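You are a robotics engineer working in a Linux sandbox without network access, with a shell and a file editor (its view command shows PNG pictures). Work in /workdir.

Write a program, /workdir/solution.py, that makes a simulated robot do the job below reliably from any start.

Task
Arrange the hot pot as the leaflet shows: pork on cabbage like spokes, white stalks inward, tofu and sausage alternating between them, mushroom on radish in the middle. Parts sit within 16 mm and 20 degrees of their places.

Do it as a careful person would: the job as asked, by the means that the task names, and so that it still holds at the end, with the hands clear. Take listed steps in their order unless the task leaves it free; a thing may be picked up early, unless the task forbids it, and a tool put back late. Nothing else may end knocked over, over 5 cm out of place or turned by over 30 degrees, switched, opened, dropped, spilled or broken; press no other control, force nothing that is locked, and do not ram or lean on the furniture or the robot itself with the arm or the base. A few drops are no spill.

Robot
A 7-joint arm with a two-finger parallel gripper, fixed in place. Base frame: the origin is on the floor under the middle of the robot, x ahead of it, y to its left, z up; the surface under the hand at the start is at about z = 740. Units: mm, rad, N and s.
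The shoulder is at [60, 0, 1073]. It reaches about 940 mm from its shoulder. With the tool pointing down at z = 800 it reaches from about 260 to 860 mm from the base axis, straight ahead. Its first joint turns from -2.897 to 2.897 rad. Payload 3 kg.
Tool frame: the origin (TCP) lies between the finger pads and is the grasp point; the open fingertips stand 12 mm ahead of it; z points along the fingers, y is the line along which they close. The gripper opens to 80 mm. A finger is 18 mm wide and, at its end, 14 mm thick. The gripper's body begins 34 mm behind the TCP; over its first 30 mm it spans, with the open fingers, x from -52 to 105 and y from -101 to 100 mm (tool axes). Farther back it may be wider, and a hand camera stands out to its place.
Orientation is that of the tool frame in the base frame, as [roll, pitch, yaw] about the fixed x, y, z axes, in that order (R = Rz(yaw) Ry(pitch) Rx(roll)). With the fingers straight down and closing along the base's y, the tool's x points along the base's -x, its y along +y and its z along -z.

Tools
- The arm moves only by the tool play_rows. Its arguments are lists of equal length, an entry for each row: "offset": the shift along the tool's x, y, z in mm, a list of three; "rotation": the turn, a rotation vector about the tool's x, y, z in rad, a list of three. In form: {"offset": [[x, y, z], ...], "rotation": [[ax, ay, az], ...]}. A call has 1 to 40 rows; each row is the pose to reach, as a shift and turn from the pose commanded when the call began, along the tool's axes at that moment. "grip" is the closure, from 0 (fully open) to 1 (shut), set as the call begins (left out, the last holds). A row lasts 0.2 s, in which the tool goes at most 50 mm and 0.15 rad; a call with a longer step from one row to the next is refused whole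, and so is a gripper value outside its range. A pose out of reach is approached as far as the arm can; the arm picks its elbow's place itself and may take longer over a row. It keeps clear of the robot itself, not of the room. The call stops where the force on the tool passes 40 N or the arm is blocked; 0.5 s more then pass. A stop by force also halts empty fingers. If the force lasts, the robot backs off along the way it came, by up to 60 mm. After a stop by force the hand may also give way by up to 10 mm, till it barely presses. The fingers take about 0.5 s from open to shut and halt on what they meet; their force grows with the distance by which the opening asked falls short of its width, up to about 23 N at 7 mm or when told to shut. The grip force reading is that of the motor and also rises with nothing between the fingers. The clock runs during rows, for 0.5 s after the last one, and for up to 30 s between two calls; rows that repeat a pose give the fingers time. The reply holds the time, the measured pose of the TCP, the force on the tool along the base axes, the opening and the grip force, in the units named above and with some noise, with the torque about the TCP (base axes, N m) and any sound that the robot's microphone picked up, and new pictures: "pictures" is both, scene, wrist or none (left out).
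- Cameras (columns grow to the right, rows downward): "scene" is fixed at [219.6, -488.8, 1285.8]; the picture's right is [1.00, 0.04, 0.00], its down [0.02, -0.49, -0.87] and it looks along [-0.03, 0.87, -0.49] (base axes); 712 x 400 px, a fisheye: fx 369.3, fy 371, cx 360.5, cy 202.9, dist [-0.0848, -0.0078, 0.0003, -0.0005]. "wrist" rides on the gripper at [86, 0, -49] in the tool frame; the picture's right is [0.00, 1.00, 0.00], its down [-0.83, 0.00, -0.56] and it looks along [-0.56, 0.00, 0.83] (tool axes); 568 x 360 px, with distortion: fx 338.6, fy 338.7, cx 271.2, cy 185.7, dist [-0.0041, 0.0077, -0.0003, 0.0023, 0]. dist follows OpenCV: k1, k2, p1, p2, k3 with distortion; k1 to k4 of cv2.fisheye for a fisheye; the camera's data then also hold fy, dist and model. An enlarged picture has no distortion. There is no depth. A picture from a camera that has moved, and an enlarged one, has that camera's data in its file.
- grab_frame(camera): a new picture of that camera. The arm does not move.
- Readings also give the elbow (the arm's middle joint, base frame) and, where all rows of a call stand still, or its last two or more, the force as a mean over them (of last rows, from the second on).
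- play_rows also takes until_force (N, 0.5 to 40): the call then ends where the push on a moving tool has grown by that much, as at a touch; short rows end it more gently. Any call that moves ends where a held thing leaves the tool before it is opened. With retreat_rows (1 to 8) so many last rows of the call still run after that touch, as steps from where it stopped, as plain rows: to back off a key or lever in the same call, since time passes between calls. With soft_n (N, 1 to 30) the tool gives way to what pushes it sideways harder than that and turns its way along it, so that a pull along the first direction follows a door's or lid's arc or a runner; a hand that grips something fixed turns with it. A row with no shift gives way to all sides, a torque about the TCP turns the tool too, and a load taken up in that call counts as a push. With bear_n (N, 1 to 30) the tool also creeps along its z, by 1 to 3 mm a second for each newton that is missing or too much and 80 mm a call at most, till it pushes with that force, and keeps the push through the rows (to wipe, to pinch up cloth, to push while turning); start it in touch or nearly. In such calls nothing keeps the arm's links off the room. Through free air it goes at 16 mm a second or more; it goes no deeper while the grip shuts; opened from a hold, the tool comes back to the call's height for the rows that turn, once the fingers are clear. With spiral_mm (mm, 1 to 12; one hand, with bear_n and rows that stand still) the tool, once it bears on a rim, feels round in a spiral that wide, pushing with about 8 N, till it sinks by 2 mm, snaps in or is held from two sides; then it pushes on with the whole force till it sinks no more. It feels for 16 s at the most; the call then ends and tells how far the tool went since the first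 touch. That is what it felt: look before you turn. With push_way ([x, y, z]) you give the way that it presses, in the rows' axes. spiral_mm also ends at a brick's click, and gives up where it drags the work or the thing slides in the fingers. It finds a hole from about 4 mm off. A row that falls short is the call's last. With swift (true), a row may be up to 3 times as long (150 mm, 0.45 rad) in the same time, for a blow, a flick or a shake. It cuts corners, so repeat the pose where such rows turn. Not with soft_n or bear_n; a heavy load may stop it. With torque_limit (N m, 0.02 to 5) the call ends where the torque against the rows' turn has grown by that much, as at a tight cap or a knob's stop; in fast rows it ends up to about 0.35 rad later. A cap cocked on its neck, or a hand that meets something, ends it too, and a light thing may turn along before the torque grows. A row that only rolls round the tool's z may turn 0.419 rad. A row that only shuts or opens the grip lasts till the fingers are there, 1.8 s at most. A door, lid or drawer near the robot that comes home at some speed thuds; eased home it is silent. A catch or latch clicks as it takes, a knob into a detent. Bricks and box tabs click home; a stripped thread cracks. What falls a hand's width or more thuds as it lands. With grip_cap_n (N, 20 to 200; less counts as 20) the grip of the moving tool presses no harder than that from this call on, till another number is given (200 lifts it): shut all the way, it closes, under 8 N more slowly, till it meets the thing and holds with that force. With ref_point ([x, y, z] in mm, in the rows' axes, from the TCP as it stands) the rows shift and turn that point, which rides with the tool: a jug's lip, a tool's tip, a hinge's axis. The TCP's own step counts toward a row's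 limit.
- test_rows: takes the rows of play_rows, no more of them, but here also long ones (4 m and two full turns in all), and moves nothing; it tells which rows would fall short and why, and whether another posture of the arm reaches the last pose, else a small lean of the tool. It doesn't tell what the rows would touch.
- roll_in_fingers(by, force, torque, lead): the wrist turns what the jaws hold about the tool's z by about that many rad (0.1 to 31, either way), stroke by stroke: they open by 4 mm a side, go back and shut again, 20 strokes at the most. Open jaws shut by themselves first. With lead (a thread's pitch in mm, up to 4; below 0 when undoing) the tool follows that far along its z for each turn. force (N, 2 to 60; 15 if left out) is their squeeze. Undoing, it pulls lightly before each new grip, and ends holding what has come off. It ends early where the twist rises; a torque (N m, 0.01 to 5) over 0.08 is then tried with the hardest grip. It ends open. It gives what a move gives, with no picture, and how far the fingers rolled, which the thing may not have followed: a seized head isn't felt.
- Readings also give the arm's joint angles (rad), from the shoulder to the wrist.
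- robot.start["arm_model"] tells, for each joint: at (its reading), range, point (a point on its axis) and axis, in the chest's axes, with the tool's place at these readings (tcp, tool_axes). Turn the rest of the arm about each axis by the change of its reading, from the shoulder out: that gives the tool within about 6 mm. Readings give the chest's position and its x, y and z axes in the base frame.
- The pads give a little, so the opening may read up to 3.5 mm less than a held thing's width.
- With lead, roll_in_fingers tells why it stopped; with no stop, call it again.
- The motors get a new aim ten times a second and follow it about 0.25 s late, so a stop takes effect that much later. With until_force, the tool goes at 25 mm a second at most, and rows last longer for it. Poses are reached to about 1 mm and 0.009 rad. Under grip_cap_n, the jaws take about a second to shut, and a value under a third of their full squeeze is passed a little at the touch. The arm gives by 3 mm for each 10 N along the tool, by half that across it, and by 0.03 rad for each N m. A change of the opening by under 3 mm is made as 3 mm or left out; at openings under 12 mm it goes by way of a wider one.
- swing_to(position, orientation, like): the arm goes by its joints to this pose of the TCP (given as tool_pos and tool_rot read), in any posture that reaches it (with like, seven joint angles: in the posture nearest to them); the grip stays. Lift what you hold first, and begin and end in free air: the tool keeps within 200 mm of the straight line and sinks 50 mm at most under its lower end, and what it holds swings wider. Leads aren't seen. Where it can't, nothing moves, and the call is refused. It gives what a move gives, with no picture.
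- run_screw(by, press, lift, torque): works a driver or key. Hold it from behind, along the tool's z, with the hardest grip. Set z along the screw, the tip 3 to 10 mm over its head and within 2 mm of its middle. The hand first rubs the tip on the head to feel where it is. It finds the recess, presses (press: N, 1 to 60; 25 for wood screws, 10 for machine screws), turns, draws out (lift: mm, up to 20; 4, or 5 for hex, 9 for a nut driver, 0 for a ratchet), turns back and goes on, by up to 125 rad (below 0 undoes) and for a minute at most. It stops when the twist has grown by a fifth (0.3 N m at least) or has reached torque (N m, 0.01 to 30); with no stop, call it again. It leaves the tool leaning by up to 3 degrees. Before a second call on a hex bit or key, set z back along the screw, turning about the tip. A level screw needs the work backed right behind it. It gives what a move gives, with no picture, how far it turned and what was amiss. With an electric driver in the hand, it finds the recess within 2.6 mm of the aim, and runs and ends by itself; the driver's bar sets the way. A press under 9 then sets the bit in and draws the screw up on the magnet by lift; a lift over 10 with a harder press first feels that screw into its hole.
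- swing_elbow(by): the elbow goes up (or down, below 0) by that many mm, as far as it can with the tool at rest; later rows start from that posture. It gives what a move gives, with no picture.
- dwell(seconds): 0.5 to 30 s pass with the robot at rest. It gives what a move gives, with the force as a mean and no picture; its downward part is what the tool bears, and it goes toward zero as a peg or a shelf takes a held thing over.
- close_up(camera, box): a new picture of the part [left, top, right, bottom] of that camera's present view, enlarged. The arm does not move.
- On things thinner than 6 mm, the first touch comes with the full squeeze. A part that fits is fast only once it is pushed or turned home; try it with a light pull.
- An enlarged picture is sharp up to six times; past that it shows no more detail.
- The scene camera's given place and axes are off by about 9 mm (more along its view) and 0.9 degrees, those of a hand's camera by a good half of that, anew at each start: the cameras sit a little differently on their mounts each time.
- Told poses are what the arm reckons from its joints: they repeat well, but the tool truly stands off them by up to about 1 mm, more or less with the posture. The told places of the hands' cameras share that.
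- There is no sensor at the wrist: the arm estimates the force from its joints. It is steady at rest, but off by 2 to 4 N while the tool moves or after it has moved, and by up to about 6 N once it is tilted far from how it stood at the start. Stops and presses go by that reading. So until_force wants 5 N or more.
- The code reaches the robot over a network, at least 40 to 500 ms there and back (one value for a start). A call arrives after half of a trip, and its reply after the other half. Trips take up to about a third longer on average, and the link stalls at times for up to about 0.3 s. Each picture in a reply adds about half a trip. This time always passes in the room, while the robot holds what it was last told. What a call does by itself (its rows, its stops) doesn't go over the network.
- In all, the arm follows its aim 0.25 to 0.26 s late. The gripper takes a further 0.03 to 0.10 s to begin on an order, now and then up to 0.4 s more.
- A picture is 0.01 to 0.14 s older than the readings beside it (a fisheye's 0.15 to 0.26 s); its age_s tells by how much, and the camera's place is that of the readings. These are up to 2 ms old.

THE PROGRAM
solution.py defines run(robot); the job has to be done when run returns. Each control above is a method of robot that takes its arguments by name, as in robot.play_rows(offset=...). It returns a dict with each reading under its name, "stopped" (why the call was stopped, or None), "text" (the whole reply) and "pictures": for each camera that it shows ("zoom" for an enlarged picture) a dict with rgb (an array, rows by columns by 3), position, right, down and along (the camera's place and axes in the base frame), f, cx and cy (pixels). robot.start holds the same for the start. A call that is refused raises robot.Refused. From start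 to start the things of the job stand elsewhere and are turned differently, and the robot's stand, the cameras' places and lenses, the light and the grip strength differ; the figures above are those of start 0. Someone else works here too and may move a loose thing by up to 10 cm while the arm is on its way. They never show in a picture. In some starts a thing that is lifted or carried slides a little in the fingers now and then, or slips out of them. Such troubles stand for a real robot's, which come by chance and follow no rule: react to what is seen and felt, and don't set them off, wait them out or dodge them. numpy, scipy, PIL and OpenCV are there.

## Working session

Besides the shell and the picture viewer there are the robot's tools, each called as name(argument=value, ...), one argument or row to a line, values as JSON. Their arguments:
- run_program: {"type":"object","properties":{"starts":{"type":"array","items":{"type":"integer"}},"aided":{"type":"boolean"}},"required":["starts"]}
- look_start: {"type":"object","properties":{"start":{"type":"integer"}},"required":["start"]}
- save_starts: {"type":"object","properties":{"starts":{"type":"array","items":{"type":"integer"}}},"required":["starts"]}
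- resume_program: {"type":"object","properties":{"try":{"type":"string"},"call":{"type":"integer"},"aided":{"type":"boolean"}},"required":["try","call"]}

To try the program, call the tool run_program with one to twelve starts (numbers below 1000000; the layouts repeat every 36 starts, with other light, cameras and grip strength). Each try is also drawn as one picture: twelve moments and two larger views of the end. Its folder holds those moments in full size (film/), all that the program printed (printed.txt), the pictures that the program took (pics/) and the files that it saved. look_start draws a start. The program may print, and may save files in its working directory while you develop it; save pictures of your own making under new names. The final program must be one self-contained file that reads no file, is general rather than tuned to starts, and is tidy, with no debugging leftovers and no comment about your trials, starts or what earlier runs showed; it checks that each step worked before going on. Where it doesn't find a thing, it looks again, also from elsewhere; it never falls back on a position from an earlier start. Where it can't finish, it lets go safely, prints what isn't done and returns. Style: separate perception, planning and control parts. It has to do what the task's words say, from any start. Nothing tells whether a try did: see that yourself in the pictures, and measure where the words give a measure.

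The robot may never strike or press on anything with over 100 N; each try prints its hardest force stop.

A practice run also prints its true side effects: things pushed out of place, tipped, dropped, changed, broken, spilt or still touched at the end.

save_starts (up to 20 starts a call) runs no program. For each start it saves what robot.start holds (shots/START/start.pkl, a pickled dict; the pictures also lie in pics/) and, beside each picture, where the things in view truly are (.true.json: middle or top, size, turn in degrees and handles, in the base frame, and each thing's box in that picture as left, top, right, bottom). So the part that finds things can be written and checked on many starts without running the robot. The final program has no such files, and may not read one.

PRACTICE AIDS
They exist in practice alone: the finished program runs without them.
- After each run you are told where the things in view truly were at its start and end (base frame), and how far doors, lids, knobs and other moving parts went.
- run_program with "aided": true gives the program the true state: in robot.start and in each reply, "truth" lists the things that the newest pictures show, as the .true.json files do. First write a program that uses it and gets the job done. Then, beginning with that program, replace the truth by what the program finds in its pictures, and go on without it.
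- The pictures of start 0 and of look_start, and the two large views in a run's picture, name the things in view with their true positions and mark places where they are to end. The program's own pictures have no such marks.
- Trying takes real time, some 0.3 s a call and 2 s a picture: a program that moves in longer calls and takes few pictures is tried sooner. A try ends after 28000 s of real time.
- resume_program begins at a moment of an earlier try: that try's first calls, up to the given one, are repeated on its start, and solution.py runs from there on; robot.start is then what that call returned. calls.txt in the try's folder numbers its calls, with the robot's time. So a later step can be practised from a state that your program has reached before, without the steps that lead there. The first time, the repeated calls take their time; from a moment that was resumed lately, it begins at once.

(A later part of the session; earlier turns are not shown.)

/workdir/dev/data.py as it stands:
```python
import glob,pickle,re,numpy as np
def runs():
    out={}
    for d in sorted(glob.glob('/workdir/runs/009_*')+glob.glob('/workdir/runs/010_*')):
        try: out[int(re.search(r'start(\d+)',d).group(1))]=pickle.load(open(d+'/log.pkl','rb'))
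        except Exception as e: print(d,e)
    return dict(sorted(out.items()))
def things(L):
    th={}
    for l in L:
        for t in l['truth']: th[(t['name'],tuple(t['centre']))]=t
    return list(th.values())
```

```bash
cd /workdir; cat src/e_plan.py
```

```text
# ======================================================================================================
# Planning
# ======================================================================================================

DOWN = np.diag([-1.0, 1.0, -1.0])
CARRY_Z = 835.0
LEAST_CLEARANCE = 1.2
RELEASE_MARGIN = 2.5


def azimuth(points):
    return np.arctan2(points[..., 1] - SHOULDER[1], points[..., 0] - SHOULDER[0])


def lean_of(hands):
    """The turn that takes a hand from pointing straight down to where it points."""
    back = -hands[..., :3, 2]
    return unit(np.cross(UP, back)) * angle_between(UP, back)[..., None]


def twist_of(hands):
    """About how far the last joint stands from the middle of its range."""
    level = turn(-lean_of(hands)) @ hands[..., :3, :3] @ DOWN
    return wrapped(heading(level) - azimuth(hands[..., :3, 3]) - WRIST_MIDDLE)


def strain(hands):
    """What these poses cost the arm: stretching, folding, twisting and leaning."""
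    axis = hands[..., :3, 2]
    flange = hands[..., :3, 3] - WRIST_BACK * axis - SHOULDER
    outward = unit(np.cross(axis, np.cross(flange * (1, 1, 0), axis)))
    reach = np.linalg.norm(flange - WRIST_OFFSET * outward, axis=-1)
    twist, lean = abs(twist_of(hands)), angle_between(axis, -UP)
    cost = (np.maximum(reach - 675, 0) / 14) ** 2 + (np.maximum(250 - reach, 0) / 16) ** 2
    cost = cost + (np.maximum(twist - 2.1, 0) / 0.16) ** 2 + (lean / 0.4) ** 2
    return cost + 1e3 * ((reach > 715) | (twist > 2.7) | (lean > 1.0))


def discomfort(clearance):
    return (np.maximum(8 - clearance, 0) / 2) ** 2


def trail(waypoints, step, angle):
    """Poses along straight lines through the waypoints. The hand turns the way that its last joint can."""
    poses = []
    for ends in map(np.array, zip(waypoints, waypoints[1:])):
        yaws = twist_of(ends) + azimuth(ends[:, :3, 3]) + WRIST_MIDDLE
        first, last = np.column_stack([ends[:, :3, 3], yaws, lean_of(ends)])
        change = abs(last - first)
        count = max(np.linalg.norm(change[:3]) / step, (change[3] + np.linalg.norm(change[4:])) / angle)
        values = np.linspace(first, last, int(count) + 2)[1:]
        poses.append(pose_of(values[:, :3], turn(values[:, 4:]) @ spin(values[:, 3]) @ DOWN))
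    return np.concatenate(poses)


def by_way_of(start, spots, goal):
    """Waypoints from a start to a goal that pass over some spots, with the hand turning evenly on the way."""
    direct = trail([start, goal], 10, 0.05)
    corners = np.array([start[:2, 3], *spots, goal[:2, 3]])
    lengths = np.cumsum(apart(corners[:-1], corners[1:]))
    hands = [direct[int(length / (lengths[-1] + 1) * len(direct))] for length in lengths[:-1]]
    return [start, *[pose_of([*spot, hand[2, 3]], spin(azimuth(spot) - azimuth(hand[:3, 3])) @ hand[:3, :3])
                     for spot, hand in zip(spots, hands)], goal]


def viewpoint(point, distance, yaw, slant):
    """The pose of the hand whose camera looks at a point, so far off the vertical."""
    rotation = spin(yaw) @ turn([0, CAMERA_SLANT - slant, 0]) @ DOWN
    sight = np.array([-np.sin(CAMERA_SLANT), 0, np.cos(CAMERA_SLANT)])
    return pose_of(point - rotation @ (CAMERA_PLACE + distance * sight), rotation)


def handy_headings(kind, spot):
    """The headings of a long piece at which the last joint lets the hand take it either way round."""
    middle = azimuth(spot) + WRIST_MIDDLE + (0 if kind.grips[0] else np.pi / 2)
    return middle + np.add.outer((0, np.pi), (0, -0.25, 0.25, -0.5, 0.5)).ravel()


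def hand_points(gap):
    finger = FINGER + (0, gap / 2, 0)
    return np.vstack([finger, finger * (1, -1, 1), HAND])


def misplacement(piece, pose):
    """By how many mm and by what angle a piece is off a pose."""
    symmetry = piece.kind.symmetry
    yaw = abs(wrapped(heading(piece.pose) - heading(pose), 2 * np.pi / symmetry)) if symmetry else 0
    return np.linalg.norm(piece.centre - pose[:3, 3]), np.hypot(yaw, piece.tilt)


@dataclass
class Goal:
    """The poses that a piece may be laid down in, and by how many mm and what tilt it may miss them."""
    poses: np.ndarray
    play: float
    tilt: float
    lie: np.ndarray  # the turn that takes the piece from upright to the way it is to lie


@dataclass
class Move:
    """How a piece is taken and laid down. The grasp is the hand's pose in the piece's frame."""
    grasp: np.ndarray
    grips: np.ndarray
    opening: float
    release: float
    pick: np.ndarray
    way_out: np.ndarray
    put: np.ndarray = None

    @property
    def hover(self):
        return raised(self.pick, CARRY_Z, self.way_out)

    def loaded(self, kind):
        """Points on the hand and on the piece that it holds."""
        return np.vstack([hand_points(self.release), apply(np.linalg.inv(self.grasp), kind.solid.middles[::2])])


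class Grasps:
    """All the ways to take a piece that are worth a thought, as arrays, with what each costs in itself.

    A grasp costs more the less of the pads it uses, and the more it is off the middle, rolled or leaning.
    Grasps that differ only by the piece's symmetry are of one family."""

    def __init__(self, piece, lie):
        kind, solid, rotation = piece.kind, Solid(piece.kind.solid.corners @ lie.T), piece.pose[:3, :3] @ lie.T
        symmetry = kind.symmetry if lie[2, 2] > 0.5 else 1
        count = 4 if symmetry else 24 if piece.setbacks else 12
        yaws = np.arange(count) * 2 * np.pi / count + (0 if symmetry else np.arctan2(*rotation[2, 1::-1]))
        axes = {yaw: abs(spin(yaw)[:, 1] @ lie).argmax() for yaw in yaws}
        yaws = [yaw for yaw in yaws if kind.grips[axes[yaw]] and (axes[yaw] != kind.frail or piece.times_stuck > 3)]
        rolls, heights = (0, -8, 8, -16, 16), (0.5, 3, 5, 7.5, 10.5)
        if solid.size[2] < 14:
            rolls, heights = (*rolls, -12, 12), (-1, 0.5, 1.75, 3, 5)
        grid = np.array(list(itertools.product(
            yaws, np.radians(np.arange(-90, 91, 15)), np.radians(rolls),
            (0, -0.5, 0.5, -1, 1) if kind.symmetry == 1 else (0, -1, 1), heights)))
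        yaw, lean, roll, along, height = grid.T
        self.axis = np.array([axes[angle] for angle in yaw])
        self.width = kind.solid.size[self.axis] + 1.5
        crosswise = (kind.symmetry == 1) & (self.axis == 1)
        along = along * np.where(crosswise, 18, 4)
        height = height - solid.size[2] / 2 + 9.5 * np.cos(lean) + 8 * abs(np.sin(lean))
        frames = pose_of(rotation=spin(yaw))
        leaning = turn(np.outer(roll, (1, 0, 0))) @ turn(np.outer(lean, (0, 1, 0))) @ DOWN
        hands = pose_of(np.column_stack([along, 0 * along, height]), leaning) @ pose_of((0, 0, -2.5))
        self.hands = pose_of(rotation=lie.T) @ frames @ hands
        across = frames[:, :3, 1] @ rotation.T
        self.way = unit(UP - across * across[:, 2:])
        cover = np.ones(len(grid))
        for side in np.multiply.outer((-0.5, 0.5), self.width):
            pad = apply(hands, PAD) + (hands[:, :3, 1] * side[:, None])[:, None]
            pad[..., 1] = 0.8 * side[:, None]
            cover = np.minimum(cover, (solid.distance(np.eye(4), apply(frames, pad)) < 0).mean(axis=1))
        self.cost = (0.5 / (cover + 0.01) ** 2 + (along / 10) ** 2 + (roll / 0.11) ** 2 + (lean / 0.6) ** 2
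                     + 30 * (self.axis == kind.frail)
                     + 1e3 * ((cover < 0.2) | (self.way[:, 2] < 0.6)))
        alike = len(grid) // (symmetry or len(yaws))
        self.family = np.arange(len(grid)) % alike
        self.upright = (lean == 0) & (roll == 0) & (grid[:, 4] == 5)

    def plain(self):
        """The grasps from straight above the piece, each with its width."""
        chosen = self.upright & (self.cost < 1e3)
        return list(zip(self.hands[chosen], self.width[chosen]))


class Planner:
    """Chooses viewpoints, routes, grasps and the way to lay a piece down, so that the hand stays clear."""

    def __init__(self, scene):
        self.scene = scene
        self.rng = np.random.default_rng(0)
        self.shunned = []

    def shun(self, pose, penalty=1e3):
        self.shunned.append((pose, penalty))

    def strain(self, hands):
        """The strain, with a penalty for poses like those that have failed or that the arm has refused."""
        cost = strain(hands)
        for pose, penalty in self.shunned:
            alike = np.sum(hands[..., :3, :3] * pose[:3, :3], axis=(-1, -2)) > 1 + 2 * np.cos(0.2)
            cost = cost + penalty * (alike & (apart(hands[..., :3, 3], pose[:3, 3]) < 30))
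        return cost

    def clearance(self, hands, points, pieces, horizon=10):
        """For each pose of the hand, how near these points of it come to anything."""
        return self.scene.distance(apply(hands, points), pieces, horizon=horizon).min(axis=-1)

    def room(self, hands, points, pieces):
        """The clearance to the sides: being just above what a piece lies on is no lack of room."""
        return self.clearance(shifted(hands, 4 * UP), points, pieces)

    def hazard(self, points):
        """How bad it would be if a piece came down under each point."""
        cramped = (np.maximum(abs(apart(points, SHOULDER) - 500) - 130, 0) / 70) ** 2
        beyond_rim = apart(points, self.scene.pot[:3, 3]) - POT_RADIUS
        at_rim = ramp(abs(beyond_rim), 55, 30)
        at_handle = ramp(np.minimum(*[apart(points, handle) for handle in self.scene.handles()]), 90, 50)
        at_leaflet = ramp(LEAFLET.distance(self.scene.leaflet, points * (1, 1, 0) + TABLE_Z * UP), 70, 30)
        at_edge = ramp(self.scene.inside_counter(points), 110, 30)
        return 1 + (beyond_rim < 0) + 4 * at_rim * (1 + cramped) + 10 * at_handle + 4 * at_leaflet + 25 * at_edge ** 2

    def safest_detour(self, start, goal):
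        """The spots to carry a piece by, so that it passes over nothing that it could not be got back from."""
        middle = self.scene.pot[:2, 3]
        gates = [[middle + way * (POT_RADIUS + 55), middle + way * (POT_RADIUS - 55)] for way in circle(1, 36)]
        detours = [[], [middle], *gates, *[gate[::-1] for gate in gates]]

        def cost(detour):
            corners = np.array([start[:2, 3], *detour, goal[:2, 3]])
            steps = np.linspace(corners[:-1], corners[1:], 30)
            return self.hazard(np.dstack([steps, 0 * steps[..., 0]])).mean(axis=0) @ apart(corners[:-1], corners[1:])

        return min(detours, key=cost)

    def routes(self, start, goal, points, pieces, loaded=False):
        """Clear routes between two poses, the lowest first."""
        enough = self.clearance(np.array([start, goal]), points, pieces, 15).min() - 1
        detours = ([self.safest_detour(start, goal)] if loaded else []) + [[], [self.scene.pot[:2, 3]]]
        for z, detour in itertools.product((0, 890, 980, 1080), detours):
            route = [raised(pose, z) for pose in by_way_of(start, detour, goal)][z == 0:] + [goal] * (z > 0)
            if self.clearance(trail([start, *route], 12, 0.1), points, pieces, 15).min() >= enough:
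                yield route

    def viewpoints(self, point, distance, start, earlier, subject=None):
        """Poses from which to look at a point, best first: unhindered, near at hand and unlike the earlier views."""
        options = np.array(list(itertools.product((1, 1.25, 1.5), np.arange(20) * np.pi / 10, (0.3, 0.55, 0.8, 1.0))))
        hands = np.array([viewpoint(point, distance * far, yaw, slant) for far, yaw, slant in options])
        sights = unit(apply(hands, CAMERA_PLACE[None])[:, 0] - point)
        ring = point + np.column_stack([circle(18, 8), np.zeros(8)])
        if subject is not None:
            ring = apply(subject.pose, subject.kind.solid.top[::6])
        rays = ring[:, None] + np.multiply.outer(sights, np.arange(12, 90, 4.0)).transpose(0, 2, 1)[:, None]
        hidden = (self.scene.distance(rays, self.scene.besides(subject), horizon=4).min(axis=2) < 3).mean(axis=1)
        cost = (strain(hands) + 12 * hidden + 6 * (options[:, 0] - 1) + ((options[:, 2] - 0.5) / 0.25) ** 2
                + 0.8 * abs(twist_of(hands) - twist_of(start)) + 0.3 * twist_of(hands) ** 2
                + 1e3 * (self.clearance(hands, hand_points(80), self.scene.pieces, 30) < 22))
        for view in earlier:
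            cost += (np.maximum(0.75 - angle_between(sights, view.eye - point), 0) / 0.14) ** 2
        return [hands[k] for k in np.argsort(cost) if cost[k] < 1e3]

    def goal_at(self, place, base):
        """The goal of a place, drawn part of the way toward where the piece under it lies."""
        pose, count = place.pose(self.scene.pot), place.kind.symmetry or 12
        if base:
            top = base.centre + UP * base.kind.solid.depth(base.pose)
            pose = shifted(pose, (top - pose[:3, 3] + UP * place.kind.solid.size[2] / 2) * (0.4, 0.4, 1))
        return Goal(pose @ pose_of(rotation=spin(np.arange(count) * 2 * np.pi / count)), 7.5, 0.2, np.eye(3))

    def awkwardness(self, piece, spots, others):
        """How hard it would be to take a piece from these spots, for want of room or of reach."""
        from_pot = apart(spots, self.scene.pot[:3, 3])
        walls = [np.maximum(POT_FLOOR_RADIUS - from_pot, from_pot - POT_RADIUS - 10), self.scene.inside_counter(spots),
                 LEAFLET.distance(self.scene.leaflet, spots) - 50,
                 *[apart(spots, handle) - 50 for handle in self.scene.handles()]]
        rooms = walls + [apart(spots, other.centre) - other.kind.solid.radius for other in others]
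        lack = np.maximum(45 + piece.kind.solid.radius - np.array(rooms), 0) / 10
        return (lack ** 4).sum(axis=0) ** 0.5 + ((apart(spots, SHOULDER) - 530) / 130) ** 4

    def goal_aside(self, piece, upright=True):
        """A free, level spot within easy reach where the piece shows well."""
        others = self.scene.besides(piece)
        spots = plan_grid(self.scene.counter, (-480, 481), (-160, 161), 0, 16).reshape(-1, 3)
        spots = np.vstack([spots + UP * z for z in (TABLE_Z, TABLE_Z + BOARD.size[2])])
        rings = layers(*[(circle(share * (piece.kind.solid.radius + 12), 12), 0) for share in (0.1, 0.55, 1)])
        level = (self.scene.distance(spots[:, None] + rings - UP, horizon=4) < 0).all(axis=1)
        level &= (self.scene.distance(spots[:, None] + rings + 3 * UP, others, horizon=4) > 2).all(axis=1)
        surface = np.full(len(spots), "wood", object)
        for board, colour in zip(self.scene.boards, BOARD_COLOURS):
            surface[BOARD.distance(board, spots) < 1] = colour
        by_pot = ramp(apart(spots, self.scene.pot[:3, 3]), 360, 260) + (surface == "wood")
        cost = (self.awkwardness(piece, spots, others) + by_pot * (1.5 + 8 * (piece.tilt > 1))
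                + 7 * (surface == piece.kind.blends)
                + apart(spots, piece.centre) / 200 + 20 * (apart(spots, piece.centre) < 40) + 1e3 * ~level)
        lie = np.eye(3) if upright else piece.lie
        spot = spots[cost.argmin()] + UP * piece.kind.solid.depth(lie)
        choosy = piece.kind.symmetry == 1 and not self.scene.in_pot(piece)
        yaws = handy_headings(piece.kind, spot) if choosy else np.arange(12) * np.pi / 6
        return Goal(pose_of(spot, spin(yaws) @ lie), 10, 0.5 if upright else 0.1, lie)

    def laid(self, solid, aims, changes):
        """The poses of a piece held just above its aims, changed by (x, y, yaw, tilt, tilt)."""
        rotations = turn(changes[:, [3, 4, 2]] * (1, 1, 0)) @ spin(changes[:, 2]) @ aims[..., :3, :3]
        lift = 1 + solid.depth(rotations) - solid.depth(aims)
        return pose_of(aims[..., :3, 3] + np.column_stack([changes[:, :2], lift]), rotations)

    def put_cost(self, kind, grasp, release, goal, aims, changes, others):
        """What it costs to lay a piece down at changed aims: in strain, in accuracy and in room."""
        poses = self.laid(kind.solid, aims, changes)
        hands, points = poses @ grasp, hand_points(release)
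        shift, tilt = np.linalg.norm(changes[:, :2], axis=1), np.linalg.norm(changes[:, 3:], axis=1)
        cost = self.strain(hands) + strain(raised(hands, CARRY_Z)) + 1e3 * ((shift > goal.play) | (tilt > goal.tilt))
        cost += 3 * (shift / goal.play) ** 2 + 6 * (tilt / goal.tilt) ** 2
        cost += (changes[:, 2] / 0.05) ** 2 * (kind.symmetry > 0)
        sane = cost < 1e3
        if sane.any():
            cost[sane] += discomfort(self.room(hands[sane], points, others))
            cost[sane] += 10 * np.maximum(2.5 - self.clearance(hands[sane], points[::2], others), 0)
            cost[sane] += discomfort(self.room(shifted(poses[sane], 3 * UP), kind.solid.middles, others)) / 2
        return cost

    def rough_put(self, kind, grasp, release, goal, others):
        """The cost, aim and changes of the best among a few ways to lay down a piece that is held like this."""
        lean = lean_of(goal.poses @ grasp)
        inward = unit(self.scene.pot[:2, 3] - goal.poses[:, :2, 3]) * 0.7 * goal.play
        righting = -unit(lean[:, :2]) * np.minimum(np.linalg.norm(lean, axis=1), 0.8 * goal.tilt)[:, None]
        none = np.zeros((len(lean), 1))
        changes = np.vstack([np.hstack([inward * shift, none, righting * right])
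                             for shift, right in ((0, 0), (1, 0), (0, 1))])
        aims = np.tile(goal.poses, (3, 1, 1))
        costs = self.put_cost(kind, grasp, release, goal, aims, changes, others)
        return costs.min(), aims[costs.argmin()], changes[costs.argmin()]

    def fine_put(self, kind, grasp, release, goal, aim, changes, others):
        """The best pose of the hand for laying a piece down at an aim, or None if there is no clear one."""
        population = changes + self.rng.normal(size=(20, 5)) * (2, 2, 0.05, 0.05, 0.05)
        population[0] = changes
        best, score = evolve(lambda x: -self.put_cost(kind, grasp, release, goal, aim, x, others),
                             population, 14, self.rng)
        pose = self.laid(kind.solid, aim, best[None])[0]
        path = trail([raised(pose @ grasp, CARRY_Z), pose @ grasp], 4, 0.1)
        clear = min(self.clearance(path, hand_points(release), others).min(),
                    self.clearance(path @ np.linalg.inv(grasp), kind.solid.middles, others).min() + 1)
        return pose @ grasp if clear >= LEAST_CLEARANCE and score > -1e3 else None

    def picks(self, piece, grasps, chosen, others):
        """For the chosen grasps: what taking the piece costs, and the best opening to come with."""
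        hands = piece.pose @ grasps.hands[chosen]
        costs, openings = np.full(len(chosen), np.inf), np.zeros(len(chosen))
        for width, margin in itertools.product(np.unique(grasps.width[chosen]), (7, 3.5)):
            points = hand_points(width + 2 * margin)
            some = np.nonzero((grasps.width[chosen] == width) & (costs > discomfort(margin)))[0]
            if len(some):
                cost = discomfort(margin) + discomfort(self.room(hands[some], points, others))
                cost[self.clearance(hands[some], points, others + [piece]) < LEAST_CLEARANCE + 0.5] = np.inf
                openings[some[cost < costs[some]]] = width + 2 * margin
                costs[some] = np.minimum(costs[some], cost)
        return costs, openings

    def way_out(self, piece, pick, along_sides, opening, width):
        """A clear line for the hand to come down on and leave by, along the piece's sides or steeper, or None."""
        others = self.scene.besides(piece)
        for way in (along_sides, unit(along_sides + UP), UP):
            path = trail([raised(pick, CARRY_Z, way), pick], 4, 0.1)
            if min(self.clearance(path, hand_points(opening), others + [piece]).min(),
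                   self.clearance(path, hand_points(width), others).min()) >= LEAST_CLEARANCE:
                return way
        return None

    def moves(self, piece, goal):
        """Clear ways to take a piece to a goal, about the best first."""
        kind, others = piece.kind, self.scene.besides(piece)
        grasps = Grasps(piece, goal.lie)
        picks = piece.pose @ grasps.hands
        hovers = raised(picks, CARRY_Z, grasps.way)
        costs = grasps.cost + self.strain(picks) + strain(hovers)
        hopes = costs + np.min([2 * strain(aim @ grasps.hands).clip(max=12) for aim in goal.poses], axis=0)
        order = np.argsort(hopes)[:min((hopes < 1e3).sum(), 4800)]
        for batch in (order[k:k + 800] for k in range(0, len(order), 800)):
            extras, openings = self.picks(piece, grasps, batch, others)
            puts, options = {}, []
            for k, extra, opening in sorted(zip(batch, extras, openings), key=lambda o: hopes[o[0]] + o[1]):
                family, release = grasps.family[k], grasps.width[k] + 2 * RELEASE_MARGIN
                if np.isfinite(extra) and family not in puts and len(puts) < 60:
                    puts[family] = self.rough_put(kind, grasps.hands[k], release, goal, others)[0]
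                if np.isfinite(extra) and puts.get(family, np.inf) < 60:
                    options.append((costs[k] + extra + puts[family], k, opening, release))
            for _, k, opening, release in sorted(options)[:40]:
                way = self.way_out(piece, picks[k], grasps.way[k], opening, grasps.width[k])
                if way is not None and self.strain(picks[k]) < 1e3:
                    grips = np.array(kind.grips[grasps.axis[k]]) + kind.taper * grasps.hands[k, 0, 3]
                    yield Move(grasps.hands[k], grips, opening, release, picks[k], way)

    def finish(self, kind, move, goal, others):
        """Works out where the hand lets go in this move. Tells whether there is a clear way."""
        _, aim, changes = self.rough_put(kind, move.grasp, move.release, goal, others)
        put = self.fine_put(kind, move.grasp, move.release, goal, aim, changes, others)
        if put is not None:
            move.put = put
        return put is not None

    def hindrance(self, piece, others, grasps):
        """How much room the best of these grasps lacks for each finger and the hand, and how awkward the spot is."""
        cost = np.zeros(len(grasps))
        for k, (grasp, width) in enumerate(grasps):
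            gaps = self.scene.distance(apply(piece.pose @ grasp, hand_points(width + 7)) + 3 * UP, others, horizon=6)
            cost[k] = sum(6 - part.min() for part in np.split(gaps, [len(FINGER), 2 * len(FINGER)]))
        return min(cost, default=0) + 0.2 * self.awkwardness(piece, piece.centre, others)

    def slides(self, piece):
        """The shifts that a piece can be drawn by without running into things or off what it lies on."""
        solid, others = piece.kind.solid, self.scene.besides(piece)
        shifts = layers(*[(circle(length, 12), 0) for length in (15, 30, 50)])
        swept = apply(piece.pose, solid.middles) + 3 * UP + np.multiply.outer(np.linspace(0, 1, 9), shifts)[:, :, None]
        gaps = self.scene.distance(swept, others, horizon=2).min(axis=2)
        loose = self.scene.unrest(solid, shifted(piece.pose, np.vstack([0 * UP, shifts])), others)[1]
        return shifts[(gaps.min(axis=0) > gaps[0] - 2.5) & (self.scene.inside_counter(piece.centre + shifts) > 45)
                      & ((loose[1:] < loose[0] + 3) | (0.2 < piece.tilt < 1.35))]

    def remedies(self, piece):
        """What to draw by how much, as (piece, shift), so that a piece can be taken. The most helpful comes first."""
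        others, grasps = self.scene.besides(piece), [] if piece.on_edge else Grasps(piece, piece.lie).plain()
        near = [other for other in others if apart(other.centre, piece.centre) < other.kind.solid.radius + 60]
        before, options = self.hindrance(piece, near, grasps), []
        for shift in self.slides(piece):
            backward = -shift @ piece.pose[:3, 2] * piece.on_edge
            toppling = backward if piece.times_drawn < 4 else abs(backward)
            after = self.hindrance(self.scene.settled(piece.moved(shift), others), others, grasps)
            options.append((before - after + toppling + 1, piece, shift))
        for other in near:
            rest = [third for third in near if third is not other]
            if self.hindrance(piece, rest, grasps) < before - 2 and self.scene.lying_on(other) in ([], [piece]):
                options += [(before - self.hindrance(piece, [other.moved(shift), *rest], grasps) - 2, other, shift)
                            for shift in self.slides(other)]
        options = [(gain - 0.03 * np.linalg.norm(shift), mover, shift) for gain, mover, shift in options]
        options.sort(key=lambda option: 2 * option[1].times_drawn - option[0])
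        return [(mover, shift) for gain, mover, shift in options if gain > 1]

    def presses(self, piece, shift):
        """Poses in which the shut fingertips bear on a piece's top and can draw it by a shift, best first."""
        solid, others, points = piece.kind.solid, self.scene.besides(piece), hand_points(0)
        spots = apply(piece.pose, np.vstack([np.zeros(3), solid.top[::5] * (0.8, 0.8, 0)])) + UP * (solid.radius + 15)
        tangent = spin(azimuth(piece.centre))[:, 1]
        rotations = [turn(tangent * lean) @ spin(yaw) @ DOWN
                     for lean in (0, -0.25, 0.25, -0.5, 0.5, -0.7) for yaw in np.arange(24) * np.pi / 12]
        hands = np.array([pose_of(spot - 12 * rotation[:, 2], rotation) for spot in spots for rotation in rotations])
        for _ in range(8):
            hands[:, 2, 3] -= solid.distance(piece.pose, apply(hands, points[points[:, 2] > 7])).min(axis=1)
        clearance = np.minimum(*[self.clearance(ends, points, others) for ends in (hands, shifted(hands, shift))])
        costs = (strain(hands) + (apart(apply(hands, [(0, 0, 12)])[:, 0], piece.centre) / 8) ** 2
                 + discomfort(clearance) + 1e3 * (clearance < LEAST_CLEARANCE))
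        for hand in hands[np.argsort(costs)[:min(12, np.sum(costs < 1e3))]]:
            end = shifted(hand, shift)
            path = trail([raised(hand, CARRY_Z), hand, end, raised(end, CARRY_Z)], 4, 0.1)
            if self.clearance(path, points, others).min() >= LEAST_CLEARANCE:
                yield hand
```

```bash
cd /workdir; cat src/f_control.py; sed -n 215,250p src/a_head.py; ls runs/044_start25; cat runs/044_start25/calls.txt | head -40; cat runs/044_start25/printed.txt
```

```text
# ======================================================================================================
# Control
# ======================================================================================================

LIGHT_PUSH = (2.3, 6.5)


class Setback(Exception):
    """A step did not work out."""


def pose_gap(pose, others):
    """By how many mm the hand at one pose is off other poses."""
    marks = [(0, 0, 0), (40, 0, 0), (0, 40, 0)]
    return np.linalg.norm(apply(pose, marks) - apply(others, marks), axis=-1).max(axis=-1)


class Arm:
    """Moves the hand, works the fingers and takes pictures, and checks each time what came of it."""

    def __init__(self, robot):
        self.robot, self.reading = robot, robot.start
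        self.mount = None
        self.asked = 80.0
        self.way_out = UP

    @property
    def pose(self):
        return tool_pose(self.reading)

    @property
    def squeezes(self):
        return self.reading["gripper_force"] > 0.5

    @property
    def elbow_sags(self):
        return abs(self.reading["joint angles"][2]) > 0.9

    def call(self, control, **arguments):
        try:
            self.reading = control(**arguments)
        except self.robot.Refused as refusal:
            raise Setback(f"a move was refused ({refusal})") from None

    def rows(self, poses):
        steps = np.linalg.inv(self.pose) @ poses
        turns = [np.zeros(3)]
        for vector in Rotation.from_matrix(steps[:, :3, :3]).as_rotvec():
            alike = vector + np.outer((0, -2 * np.pi, 2 * np.pi), unit(vector))
            turns.append(alike[np.linalg.norm(alike - turns[-1], axis=1).argmin()])
        return {"offset": steps[:, :3, 3].tolist(), "rotation": np.array(turns[1:]).tolist()}

    def can_follow(self, route):
        try:
            return "would fall short" not in self.robot.test_rows(**self.rows(trail([self.pose, *route], 130, 0.6)))
        except self.robot.Refused:
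            return False

    def play(self, route, step, **options):
        """Plays a route until it ends or something stops it. Returns the poses that are left."""
        poses = trail([self.pose, *route], step, 0.13)
        for first in range(0, len(poses), 20):
            batch = poses[first:first + 20]
            self.call(self.robot.play_rows, **self.rows(batch), **options)
            misses = pose_gap(self.pose, batch)
            if self.reading["stopped"] or misses[-1] > 15:
                return list(poses[first + misses.argmin():])
        return []

    def follow(self, route, opening=None, step=40, slack=10, check=None, **options):
        """Goes along a route, setting the fingers on the way. Where a load stirs, it is checked before going on."""
        goal = route[-1]
        if opening is not None and opening != self.asked:
            self.asked, options["grip"] = opening, 1 - opening / 80
        for _ in range(10):
            route = self.play(route, step, **options)
            if not route or "left the tool" not in (self.reading["stopped"] or ""):
                break
            if check:
                check()
        if pose_gap(self.pose, goal) > slack:
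            raise Setback(f"the hand ended {pose_gap(self.pose, goal):.0f} mm short ({self.reading['stopped']})")

    def descend(self, pose, way_out, slack, check=None):
        """Comes down to a pose slowly, and stops at a touch."""
        self.way_out = way_out
        self.follow([shifted(pose, 22 * way_out)], step=5, slack=8, check=check, until_force=7)
        self.follow([pose], step=3, slack=slack, check=check, until_force=7)

    def drag(self, pose, shift):
        """Feels down to about a pose, and shifts the hand in short steps, bearing lightly. Returns how far it got."""
        self.descend(shifted(pose, 3 * UP), UP, slack=3)
        idle, gone = self.reading["ft_force"][2], 0.0
        while gone < 1 and self.pose[2, 3] > pose[2, 3] - 8:
            push = self.reading["ft_force"][2] - idle
            if push < LIGHT_PUSH[0] or push > LIGHT_PUSH[1]:
                step = UP * (-0.8 if push < LIGHT_PUSH[0] else 0.8)
            else:
                step = 5 * unit(shift)
                gone += 5 / np.linalg.norm(shift)
            if self.play([shifted(self.pose, step)], 3, until_force=9) or self.pose[2, 3] > pose[2, 3] + 8:
                break
        return shift * gone

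    def rise(self, check=None):
        """Goes back up the way the hand came down."""
        if self.pose[2, 3] < CARRY_Z - 10:
            self.follow([raised(self.pose, CARRY_Z, self.way_out)], step=15, check=check)

    def stand(self, **options):
        self.call(self.robot.play_rows, offset=[[0, 0, 0]], rotation=[[0, 0, 0]], **options)

    def set_fingers(self, opening, **options):
        self.asked = opening
        self.stand(grip=1 - opening / 80, **options)
        if self.reading["stopped"] or not (self.squeezes or abs(self.reading["finger_gap"] - opening) < 1):
            self.stand()

    def lift_elbow(self):
        """Moves near the base let the elbow sink to one side. Undoing that needs free air all round."""
        self.call(self.robot.swing_to, position=self.reading["tool_pos"], orientation=self.reading["tool_rot"],
                  like=[float(azimuth(self.pose[:3, 3])), 0, 0, 2.1, 0, 1, 0])

    def view(self):
        self.stand(pictures="wrist")
        view = View(self.reading["pictures"]["wrist"], self.pose, self.reading["finger_gap"])
        if self.mount is not None:
            view.correct(self.mount)
            view.mask_fingers()
        return view
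    "cabbage": [((-0.3, 0.35, 0.05), (0.15, 0.18, 0.18)), ((-0.5, -0.35, 0.0), (0.16, 0.2, 0.25)),
                ((-0.95, -0.7, -0.1), (0.22, 0.25, 0.3)), ((-0.95, -0.5, -0.9), (0.25, 0.3, 0.35))],
    "pork": [((-0.05, 0.26, -0.05), (0.12, 0.09, 0.22)), ((0.26, 0.2, -0.25), (0.13, 0.1, 0.2)),
             ((0.6, 0.15, -0.4), (0.15, 0.1, 0.25)), ((0.6, -0.35, -0.9), (0.22, 0.2, 0.3))],
    "tofu": [((-0.26, 0.3, 0.0), (0.09, 0.09, 0.2)), ((-0.5, 0.2, -0.6), (0.18, 0.11, 0.3)),
             ((-0.28, 0.54, 0.2), (0.15, 0.09, 0.12))],
    "sausage": [((0.12, 0.45, -0.8), (0.22, 0.14, 0.3)), ((0.3, 0.1, -1.5), (0.22, 0.18, 0.3))],
    "radish": [((-0.35, 0.62, 0.17), (0.14, 0.18, 0.15)), ((-0.5, 0.1, -0.45), (0.15, 0.2, 0.3))],
    "mushroom": [((0.75, -0.15, -1.0), (0.17, 0.16, 0.25)), ((1.0, -0.42, -1.55), (0.17, 0.16, 0.3))],
}
SURFACES = ("wood", "teal", "brown", "pot")

# Corners of one finger's two parts, in the tool frame with the jaws shut.
FINGER_PARTS = (layers((itertools.product((-7, 7), (0, 15)), 11.5), (itertools.product((-9, 9), (0, 15.5)), 7),
                       (itertools.product((-9, 9), (0, 16)), -8)),
                layers((itertools.product((-10, 10), (1, 17)), -7), (itertools.product((-11, 11), (3, 32)), -34)))
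# Points of the open finger that the camera sees innermost and topmost.
FINGER_MARKS = np.array([(-7, 40, 10), (7.4, 47, 10)])
# Points on one finger, on its pad and on the rest of the hand and wrist, for keeping them clear of things.
FINGER = layers(*[((rectangle(-1, 1, 1, 0.7) + (0, 1)) * (wide, thick / 2), z)
                  for z, wide, thick in [(12, 8, 14), (8, 9, 15), (3, 9, 15), (-2, 9, 15), (-7, 9, 15),
                                         (-12, 10, 19), (-17, 10, 22), (-23, 11, 26), (-29, 11, 28)]])
PAD = np.array([(x, 0, z) for x in np.linspace(-7, 7, 5) for z in np.linspace(-6, 11, 12)])
HAND = layers((rectangle(-20, 20, 101, 6), -34), (rectangle(-25, 25, 101, 30), -112),
              *[(mirrored(itertools.product((-23, 23), (55, 101))), z) for z in range(-41, -100, -7)],
              (rectangle(75, 110, 24, 6), -50), (rectangle(25, 112, 24, 12), -90),
              *[(mirrored([(111, 24)]), z) for z in range(-56, -90, -6)],
              (rectangle(-52, -30, 16, 6), -43), (rectangle(-52, -30, 16, 12), -87),
              *[(mirrored([(-52, 16)]), z) for z in range(-49, -87, -6)],
              (circle(88, 12), -130), (circle(55, 8), -160), (circle(55, 8), -190), (circle(55, 8), -250))
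CAMERA_PLACE, CAMERA_SLANT = np.array([86.0, 0.0, -49.0]), 0.596
SHOULDER = np.array([60.0, 0.0, 1073.0])
WRIST_BACK, WRIST_OFFSET, WRIST_MIDDLE = 207.0, 88.0, np.pi / 4
calls.txt
film
film.png
pics
printed.txt
solution.py
1 1.0 s play_rows
2 1.9 s play_rows
3 2.7 s play_rows
4 5.1 s play_rows
5 5.9 s play_rows
6 9.1 s play_rows
7 9.9 s play_rows
8 13.3 s play_rows
9 14.1 s play_rows
10 17.7 s play_rows
11 18.5 s play_rows
12 22.1 s play_rows
13 22.8 s play_rows
14 27.5 s play_rows
15 32.3 s play_rows
16 33.1 s play_rows
17 34.3 s play_rows
18 35.1 s play_rows
19 37.8 s play_rows
20 38.5 s play_rows
21 40.9 s play_rows
22 41.7 s play_rows
23 42.6 s play_rows
24 43.5 s play_rows
25 44.3 s play_rows
26 45.1 s play_rows
27 45.9 s play_rows
28 46.7 s play_rows
Trying again: the hand ended 134 mm short (None).
Trying again: the hand ended 40 mm short (None).
Trying again: the hand ended 37 mm short (None).
Trying again: the hand ended 34 mm short (None).
Trying again: the hand ended 29 mm short (None).
Trying again: the hand ended 24 mm short (None).
Trying again: the hand ended 20 mm short (None).
Trying again: the hand ended 18 mm short (None).
Not done: nothing was arranged, because the pot was not found.
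```

look_start(
  start=25,
)

```text
time_s: 0.0
tool_pos: [484.2, 31.5, 1053.6]
tool_rot: [3.141, 0.0, -3.142]
ft_force: [0.0, 0.0, 0.0]
moment: [0.0, 0.0, 0.0]
finger_gap: 79.9
gripper_force: 0.0
joint angles: [0.058, -0.349, 0.016, 2.489, 0.007, 1.0, 0.07]
elbow: [29.9, -0.1, 1398.0]
chest position: [0.1, 0.1, 1072.9]
chest axes: [[1.0, 0.0, 0.0], [0.0, 1.0, 0.0], [0.0, 0.0, 1.0]]
pictures: runs/045_start25/pics/000_scene.png, runs/045_start25/pics/000_wrist.png
```

View /workdir/runs/045_start25/pics/000_scene.png

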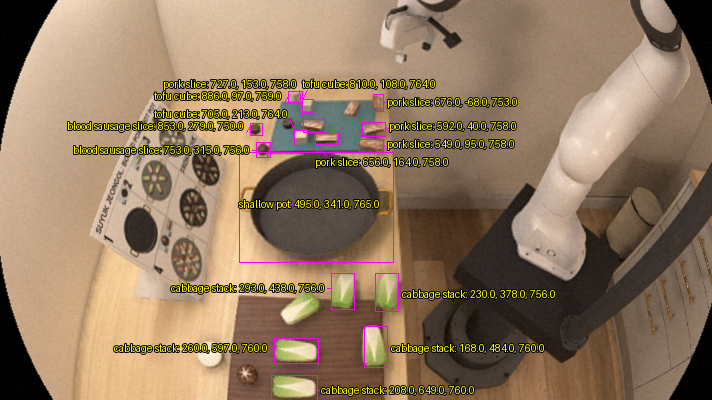

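View /workdir/runs/044_start25/film.png

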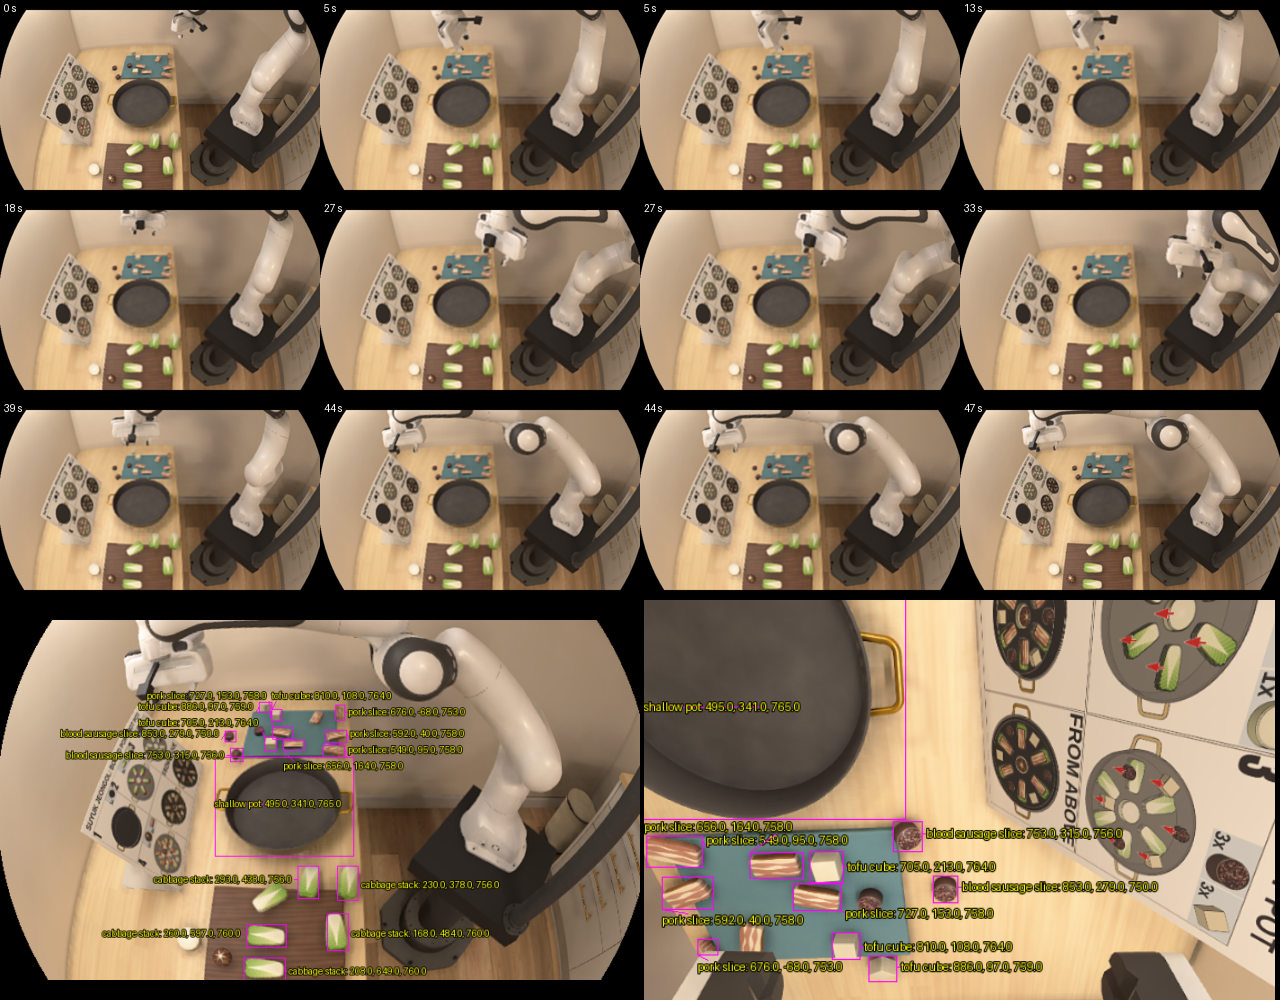

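View /workdir/runs/045_start25/pics/000_wrist.png

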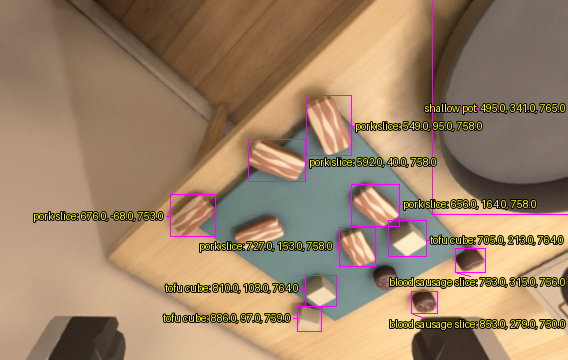

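```bash
cd /workdir; cat runs/044_start30/printed.txt; wc -l runs/044_start30/calls.txt; cat dev/wrap.py; cat dev/rl.py; cat dev/lib.py; cat dev/q7.py; cat dev/q4.py
```

```text
Trying again: the fingers closed on no sausage.
Not done: sausage at 330 degrees.
704 runs/044_start30/calls.txt


# ---- development logging
import pickle as _pk, sys as _sys, time as _time, traceback as _tb
_LOG = open('log.txt', 'w', buffering=1); _V = []; _ST = {}
def _l(*a): print('%6.1f' % _ST['cook'].arm.reading['time_s'] if 'cook' in _ST else '', *a, file=_LOG)
np.set_printoptions(suppress=True, precision=1, linewidth=200)
def _p(p): return '%s(%.0f,%.0f,%.0f y%.0f t%.0f q%.2f)' % (p.kind.name[:3], *p.centre, np.degrees(heading(p.pose)), np.degrees(p.tilt), p.quality)
def _hook(cls, name, after, before=None):
    f = getattr(cls, name)
    def g(self, *a, **k):
        b = before(self, *a, **k) if before else None
        try: r = f(self, *a, **k)
        except Setback as e:
            if not getattr(e, 'told', 0): e.told = 1; _l('SETBACK', name, e)
            raise
        except Exception as e:
            if not getattr(e, 'told', 0): e.told = 1; _l('ERROR', _tb.format_exc())
            raise
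        after(self, r, b, *a, **k); return r
    setattr(cls, name, g)
def _snap():
    S = _ST['cook'].scene
    return None if S is None else [(p.kind.name, p.pose.copy(), p.quality, p.seen_closely) for p in S.pieces]
class _Spy:
    def __init__(s, r): s._r = r
    def __getattr__(s, n):
        f = getattr(s._r, n)
        if n in ('start', 'Refused'): return f
        def g(**k):
            _ST['calls'] = _ST.get('calls', 0) + 1
            r = f(**k); _ST['reply'] = r
            if n == 'test_rows' and 'would fall short' in r: _l('  test_rows no:', str(r['would fall short'])[:200])
            if n in ('play_rows', 'swing_to') and r['stopped']: _l('  STOPPED', r['stopped'], r['ft_force'])
            if n in ('play_rows', 'swing_to') and 'sound' in r['text']: _l('  SOUND', [x for x in r['text'].split('\n') if 'sound' in x])
            if n == 'swing_to': _l('  elbow', r['joint angles'])
            return r
        return g
def _view(self, v, b):
    r = _ST['reply']; v.n = len(_V)
    _V.append(dict(pic={k: x for k, x in r['pictures']['wrist'].items() if k != 'rgb'}, jpg=cv2.imencode('.png', r['pictures']['wrist']['rgb'])[1], tool=v.tool, gap=v.gap, truth=r.get('truth'), pieces=_snap(), by=_sys._getframe(2).f_code.co_name, call=_ST['calls'], move=_ST.get('move')))
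_hook(Arm, 'view', _view)
_hook(Arm, 'set_fingers', lambda s, r, b, w, **k: _l('  fingers %.1f -> %.1f %.1fN' % (w, s.reading['finger_gap'], s.reading['gripper_force'])))
_hook(Arm, 'descend', lambda s, r, b, p, *a, **k: _l('  down', (s.pose - p)[:3, 3], 'F', s.reading['ft_force'], 'grip', s.reading['finger_gap'], s.reading['gripper_force'], 'q3 %.1f' % s.reading['joint angles'][2]))
_hook(Arm, 'follow', lambda *a, **k: None)
def _upd(s, r, b, views, around, reach, wanted=None):
    out = []
    for p in s.scene.pieces:
        if p not in b: out.append('+' + _p(p))
        elif p is wanted or np.linalg.norm(p.centre - b[p][:3, 3]) > 3 or angle_between(p.pose[:3, 2], b[p][:3, 2]) > .2: out.append(('*' if p is wanted else '~') + _p(p) + 'd%.0f' % np.linalg.norm(p.centre - b[p][:3, 3]))
    out += ['-' + _p(p) for p in b if p not in s.scene.pieces]
    _l('  look', [v.n for v in views], *out)
_hook(Finder, 'update', _upd, lambda s, *a, **k: {p: p.pose.copy() for p in s.scene.pieces})
_hook(Finder, 'refine', lambda s, r, b, p, vs: np.linalg.norm(r) > 2 and _l('  refine', vs[-1].n, r))
_hook(Finder, 'in_hand', lambda s, r, b, k, v, g: r is g or _l('  IN HAND', v.n, None if r is None else (np.linalg.inv(r) - np.linalg.inv(g))[:3, 3], _ST['cook'].arm.reading['gripper_force']))
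_hook(Cook, 'survey', lambda s, r, b: _l('bearings', s.arm.mount[:3], s.arm.mount[3:] * 57.3, s.scene.pot[:2, 3], round(np.degrees(heading(s.scene.pot)), 1), *map(_p, s.scene.pieces)))
_hook(Cook, 'fill', lambda *a: None, lambda s, place: _l('FILL', place, 'try', s.tries[place], 'call', _ST['calls'], 'cpu %.0f' % _time.process_time()))
_hook(Cook, 'search', lambda *a: None, lambda s: _l('SEARCH', [k.name for k in KINDS if s.scene.lacking(k)]))
def _ch(s, r, b, p, goal):
    if r is None: return _l('  no move', _p(p), 'play', goal.play, goal.tilt)
    m = r[0]; _ST['move'] = (p.kind.name, m.grasp.copy(), m.put.copy()); T = m.put @ np.linalg.inv(m.grasp)
    _l('  move' + ' ASIDE' * (goal.play == 10), 'g', m.grasp[:3, 3], 'op %.0f lean %.0f/%.0f tw %.1f/%.1f' % (m.opening, np.degrees(np.linalg.norm(lean_of(m.pick))), np.degrees(np.linalg.norm(lean_of(m.put))), twist_of(m.pick), twist_of(m.put)), 'to', T[:3, 3], 'r %.0f' % apart(m.pick[:3, 3], SHOULDER))
_hook(Cook, 'choose', _ch)
for _n in ('take', 'bring', 'look', 'watch_pot', 'watch_pieces', 'check_load', 'step'): _hook(Cook, _n, lambda *a, **k: None)
_init = Cook.__init__
def _i(s, robot): _init(s, robot); _ST['cook'] = s
Cook.__init__ = _i
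_run = run
def run(robot):
    try: _run(_Spy(robot))
    except Exception: _tb.print_exc(); _l(_tb.format_exc())
    c = _ST['cook']; S = c.scene
    if S is not None:
        _l('END cpu %.0f' % _time.process_time(), *map(_p, S.pieces))
        _pk.dump(dict(views=_V, mount=c.arm.mount, palette=c.finder.palette.__dict__, scene={k: x for k, x in S.__dict__.items() if k not in ('pieces', 'doubted')}, end=_snap()), open('log.pkl', 'wb'))
    else: _pk.dump(dict(views=_V), open('log.pkl', 'wb'))
_hook(Cook, 'bring_back', lambda *a: None, lambda *a: _l('  BRING BACK'))
_hook(Cook, 'take_away', lambda *a: None, lambda s, p, *a: _l('  CLEAR', _p(p)))
def _pr(s, r, b, p, sh): _l('  drag', sh, r, (s.pose - p)[:3, 3], 'F', s.reading['ft_force'])
_hook(Arm, 'drag', _pr)
_hook(Cook, 'draw', lambda s, r, b, p, sh: _l('  DRAW', r, b, sh), lambda s, p, sh: _p(p))
_hook(Cook, 'loosen', lambda *a: None, lambda s, p: _l('  LOOSEN', _p(p), p.times_stuck))
_step = Cook.step
Cook.step = lambda s: s.arm.reading['time_s'] < 2000 and _step(s)
from lib import *
K={k.name:k for k in KINDS}
class Run:
    def __init__(s,d):
        d=sorted(glob.glob('/workdir/runs/'+d))[-1];s.d=d;s.D=D=pickle.load(open(d+'/log.pkl','rb'));s.L=D['views']
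        s.P=Palette.__new__(Palette);s.P.__dict__=D['palette'];s.S=Scene(D['scene']['pot'],{});s.S.__dict__.update(D['scene']);s.F=Finder(s.S,s.P)
    def view(s,n):
        l=s.L[n];v=View(dict(l['pic'],rgb=cv2.imdecode(l['jpg'],1)),l['tool'],l['gap']);v.correct(s.D['mount']);v.mask_fingers();return v
    def at(s,n):
        s.S.pieces=[Piece(K[k],T.copy(),q,c) for k,T,q,c in (s.L[n]['pieces'] or [] if n<len(s.L) else s.D['end'])];return s.S.pieces
    def drawn(s,n,m=None):
        v=s.view(n);im=v.rgb.copy()
        for p in s.at(n if m is None else m): draw(im,v,p.kind.solid,p.pose)
        cv2.putText(im,str(n),(5,20),0,.6,(0,0,255),2);return im
import glob,sys,pickle,time,os
sys.path.insert(0,'/workdir/dev')
for f in sorted(glob.glob('/workdir/src/*.py')): exec(compile(open(f).read(),f,'exec'),globals())
from data import runs,things
from show import montage
np.set_printoptions(suppress=True,precision=2,linewidth=200)
def draw(im,v,solid,T,col=(255,0,0),k=1,off=(0,0)):
    eye=np.linalg.inv(T)[:3]@np.r_[v.eye,1];f=solid.planes@np.r_[eye,1]>0;a,b=f[solid.sides.T]
    for m,s in zip(solid.middles[(a!=b)|(a&solid.sharp)],solid.spans[(a!=b)|(a&solid.sharp)]):
        q=(v.project(apply(T,[m-s/2,m+s/2]))-off+.5)*k-.5
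        if abs(q).max()<5000: cv2.line(im,tuple((q[0]*16).astype(int)),tuple((q[1]*16).astype(int)),col,1,cv2.LINE_AA,4)
    return im
def crop(v,solid,T,size=200,extra=()):
    c=v.project(T[:3,3]);h=max(10,int(solid.radius*1.5*v.lens[0,0]/np.linalg.norm(T[:3,3]-v.eye)));k=size/2/h;o=c-h
    im=cv2.warpAffine(v.rgb,np.array([[k,0,(.5-o[0])*k-.5],[0,k,(.5-o[1])*k-.5]]),(size,size),flags=cv2.INTER_CUBIC)
    for E in extra: draw(im,v,solid,E,(0,0,255),k,o)
    return draw(im,v,solid,T,(255,0,0),k,o)
def sheet(ims,cols,name='dev/m.png'):
    ims=list(ims)
    while len(ims)%cols: ims.append(np.zeros_like(ims[0]))
    cv2.imwrite(name,np.vstack([np.hstack(ims[k:k+cols]) for k in range(0,len(ims),cols)])[...,::-1])
KN={'cab':CABBAGE,'por':PORK,'tof':TOFU,'blo':SAUSAGE,'rad':RADISH,'mus':MUSHROOM}
def load(starts=None):
    SC=pickle.load(open('/workdir/dev/scenes.pkl','rb'))
    for s,L in runs().items():
        if starts and s not in starts: continue
        m,pd,sd=SC[s];P=Palette.__new__(Palette);P.__dict__=pd;S=Scene(sd['pot'],{});S.__dict__.update(sd)
        V=[View(l['pic'],tool_pose(l),80) for l in L[:-1]]
        for v in V: v.correct(m);v.mask_fingers()
        yield s,L,V,P,S
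from rl import *
from multiprocessing import Pool
VAR={'old':('brown','sausage'),'bsm':('brown','sausage','mushroom'),'bsmp':('brown','sausage','mushroom','pot'),'notwood':None}
def job(dd):
    R=Run(dd[5:]);S=R.S;rng=np.random.default_rng(0)
    ns=[n for n,l in enumerate(R.L[:12]) if l['by']=='view_from_above'][-9:]
    V=[R.view(n) for n in ns]
    for v in V: R.P.classify(v)
    out={}
    points = plan_grid(S.counter, (-700, 700), (-300, 300), TABLE_Z + BOARD.size[2], 4)
    for k,names in VAR.items():
        ch=[(sum(v.shares[n] for n in names) if names else v.backdrop+v.clutter-v.shares['wood']-v.shares['teal'])/(v.backdrop+v.clutter) for v in V]
        if k=='old': ch=[likeness(v,'brown')+likeness(v,'sausage') for v in V]
        im=merged(V,ch,points)[0]*(S.inside_counter(points)>0)*(apart(points,S.pot[:3,3])>POT_RADIUS+30)
        b=cv2.blur(im, tuple((BOARD.size[:2] / 4).astype(int)))
        m=points.reshape(-1,3)[b.argmax()];far=apart(points,m)>250
        near=[V.index(v) for v in facing_views(V,m,3)]
        T=fit_upright(BOARD,[V[j] for j in near],[ch[j] for j in near],pose_of(m-UP*6,S.counter[:3,:3]),(20,20,.25),rng)
        T=np.linalg.inv(S.counter)@T
        out[k]=(b.max(),b[far].max(),T[0,3],T[1,3],np.degrees(heading(T)))
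    return dd[5:],out
if __name__=='__main__':
  with Pool(2) as pool: res=pool.map(job,sorted(glob.glob('runs/03[4-7]_*')))
  pickle.dump(res,open('dev/q7.pkl','wb'))
  for k in VAR:
    A=np.array([o[k] for _,o in res]);lay=np.array([int(n.split('start')[1])%36 for n,_ in res])
    dev=np.array([A[i,2:]-np.median(A[lay==lay[i],2:],axis=0) for i in range(len(A))])
    O=np.array([o['old'] for _,o in res])
    print(k,'min best %.2f min ratio %.2f'%(A[:,0].min(),(A[:,0]/A[:,1]).min()),'max dev',abs(dev).max(0).round(1),'vs old mean',(A-O)[:,2:].mean(0).round(1),'max',abs(A-O)[:,2:].max(0).round(1),'144:',A[[n for n,_ in res].index('037_start144')].round(2))
from rl import *
d=np.degrees
for dd in sorted(glob.glob('runs/03[4-7]_*')):
    R=Run(dd[5:]);S=R.S;I=np.linalg.inv(S.counter)
    f=lambda T:'(%4.0f %4.0f %3.0f)'%(*(I@T)[:2,3],d(heading(I@T)))
    print(dd[5:],int(dd.split('start')[1])%36,f(S.boards[0]),f(S.boards[1]),'leaf',f(S.leaflet),' '.join('%s %.0f/%.0f'%(k[0],o-n@S.counter[:3,3],d(wrapped(np.arctan2(n[1],n[0])-heading(S.counter),np.pi/2))) for k,(n,o) in S.borders.items()))
```

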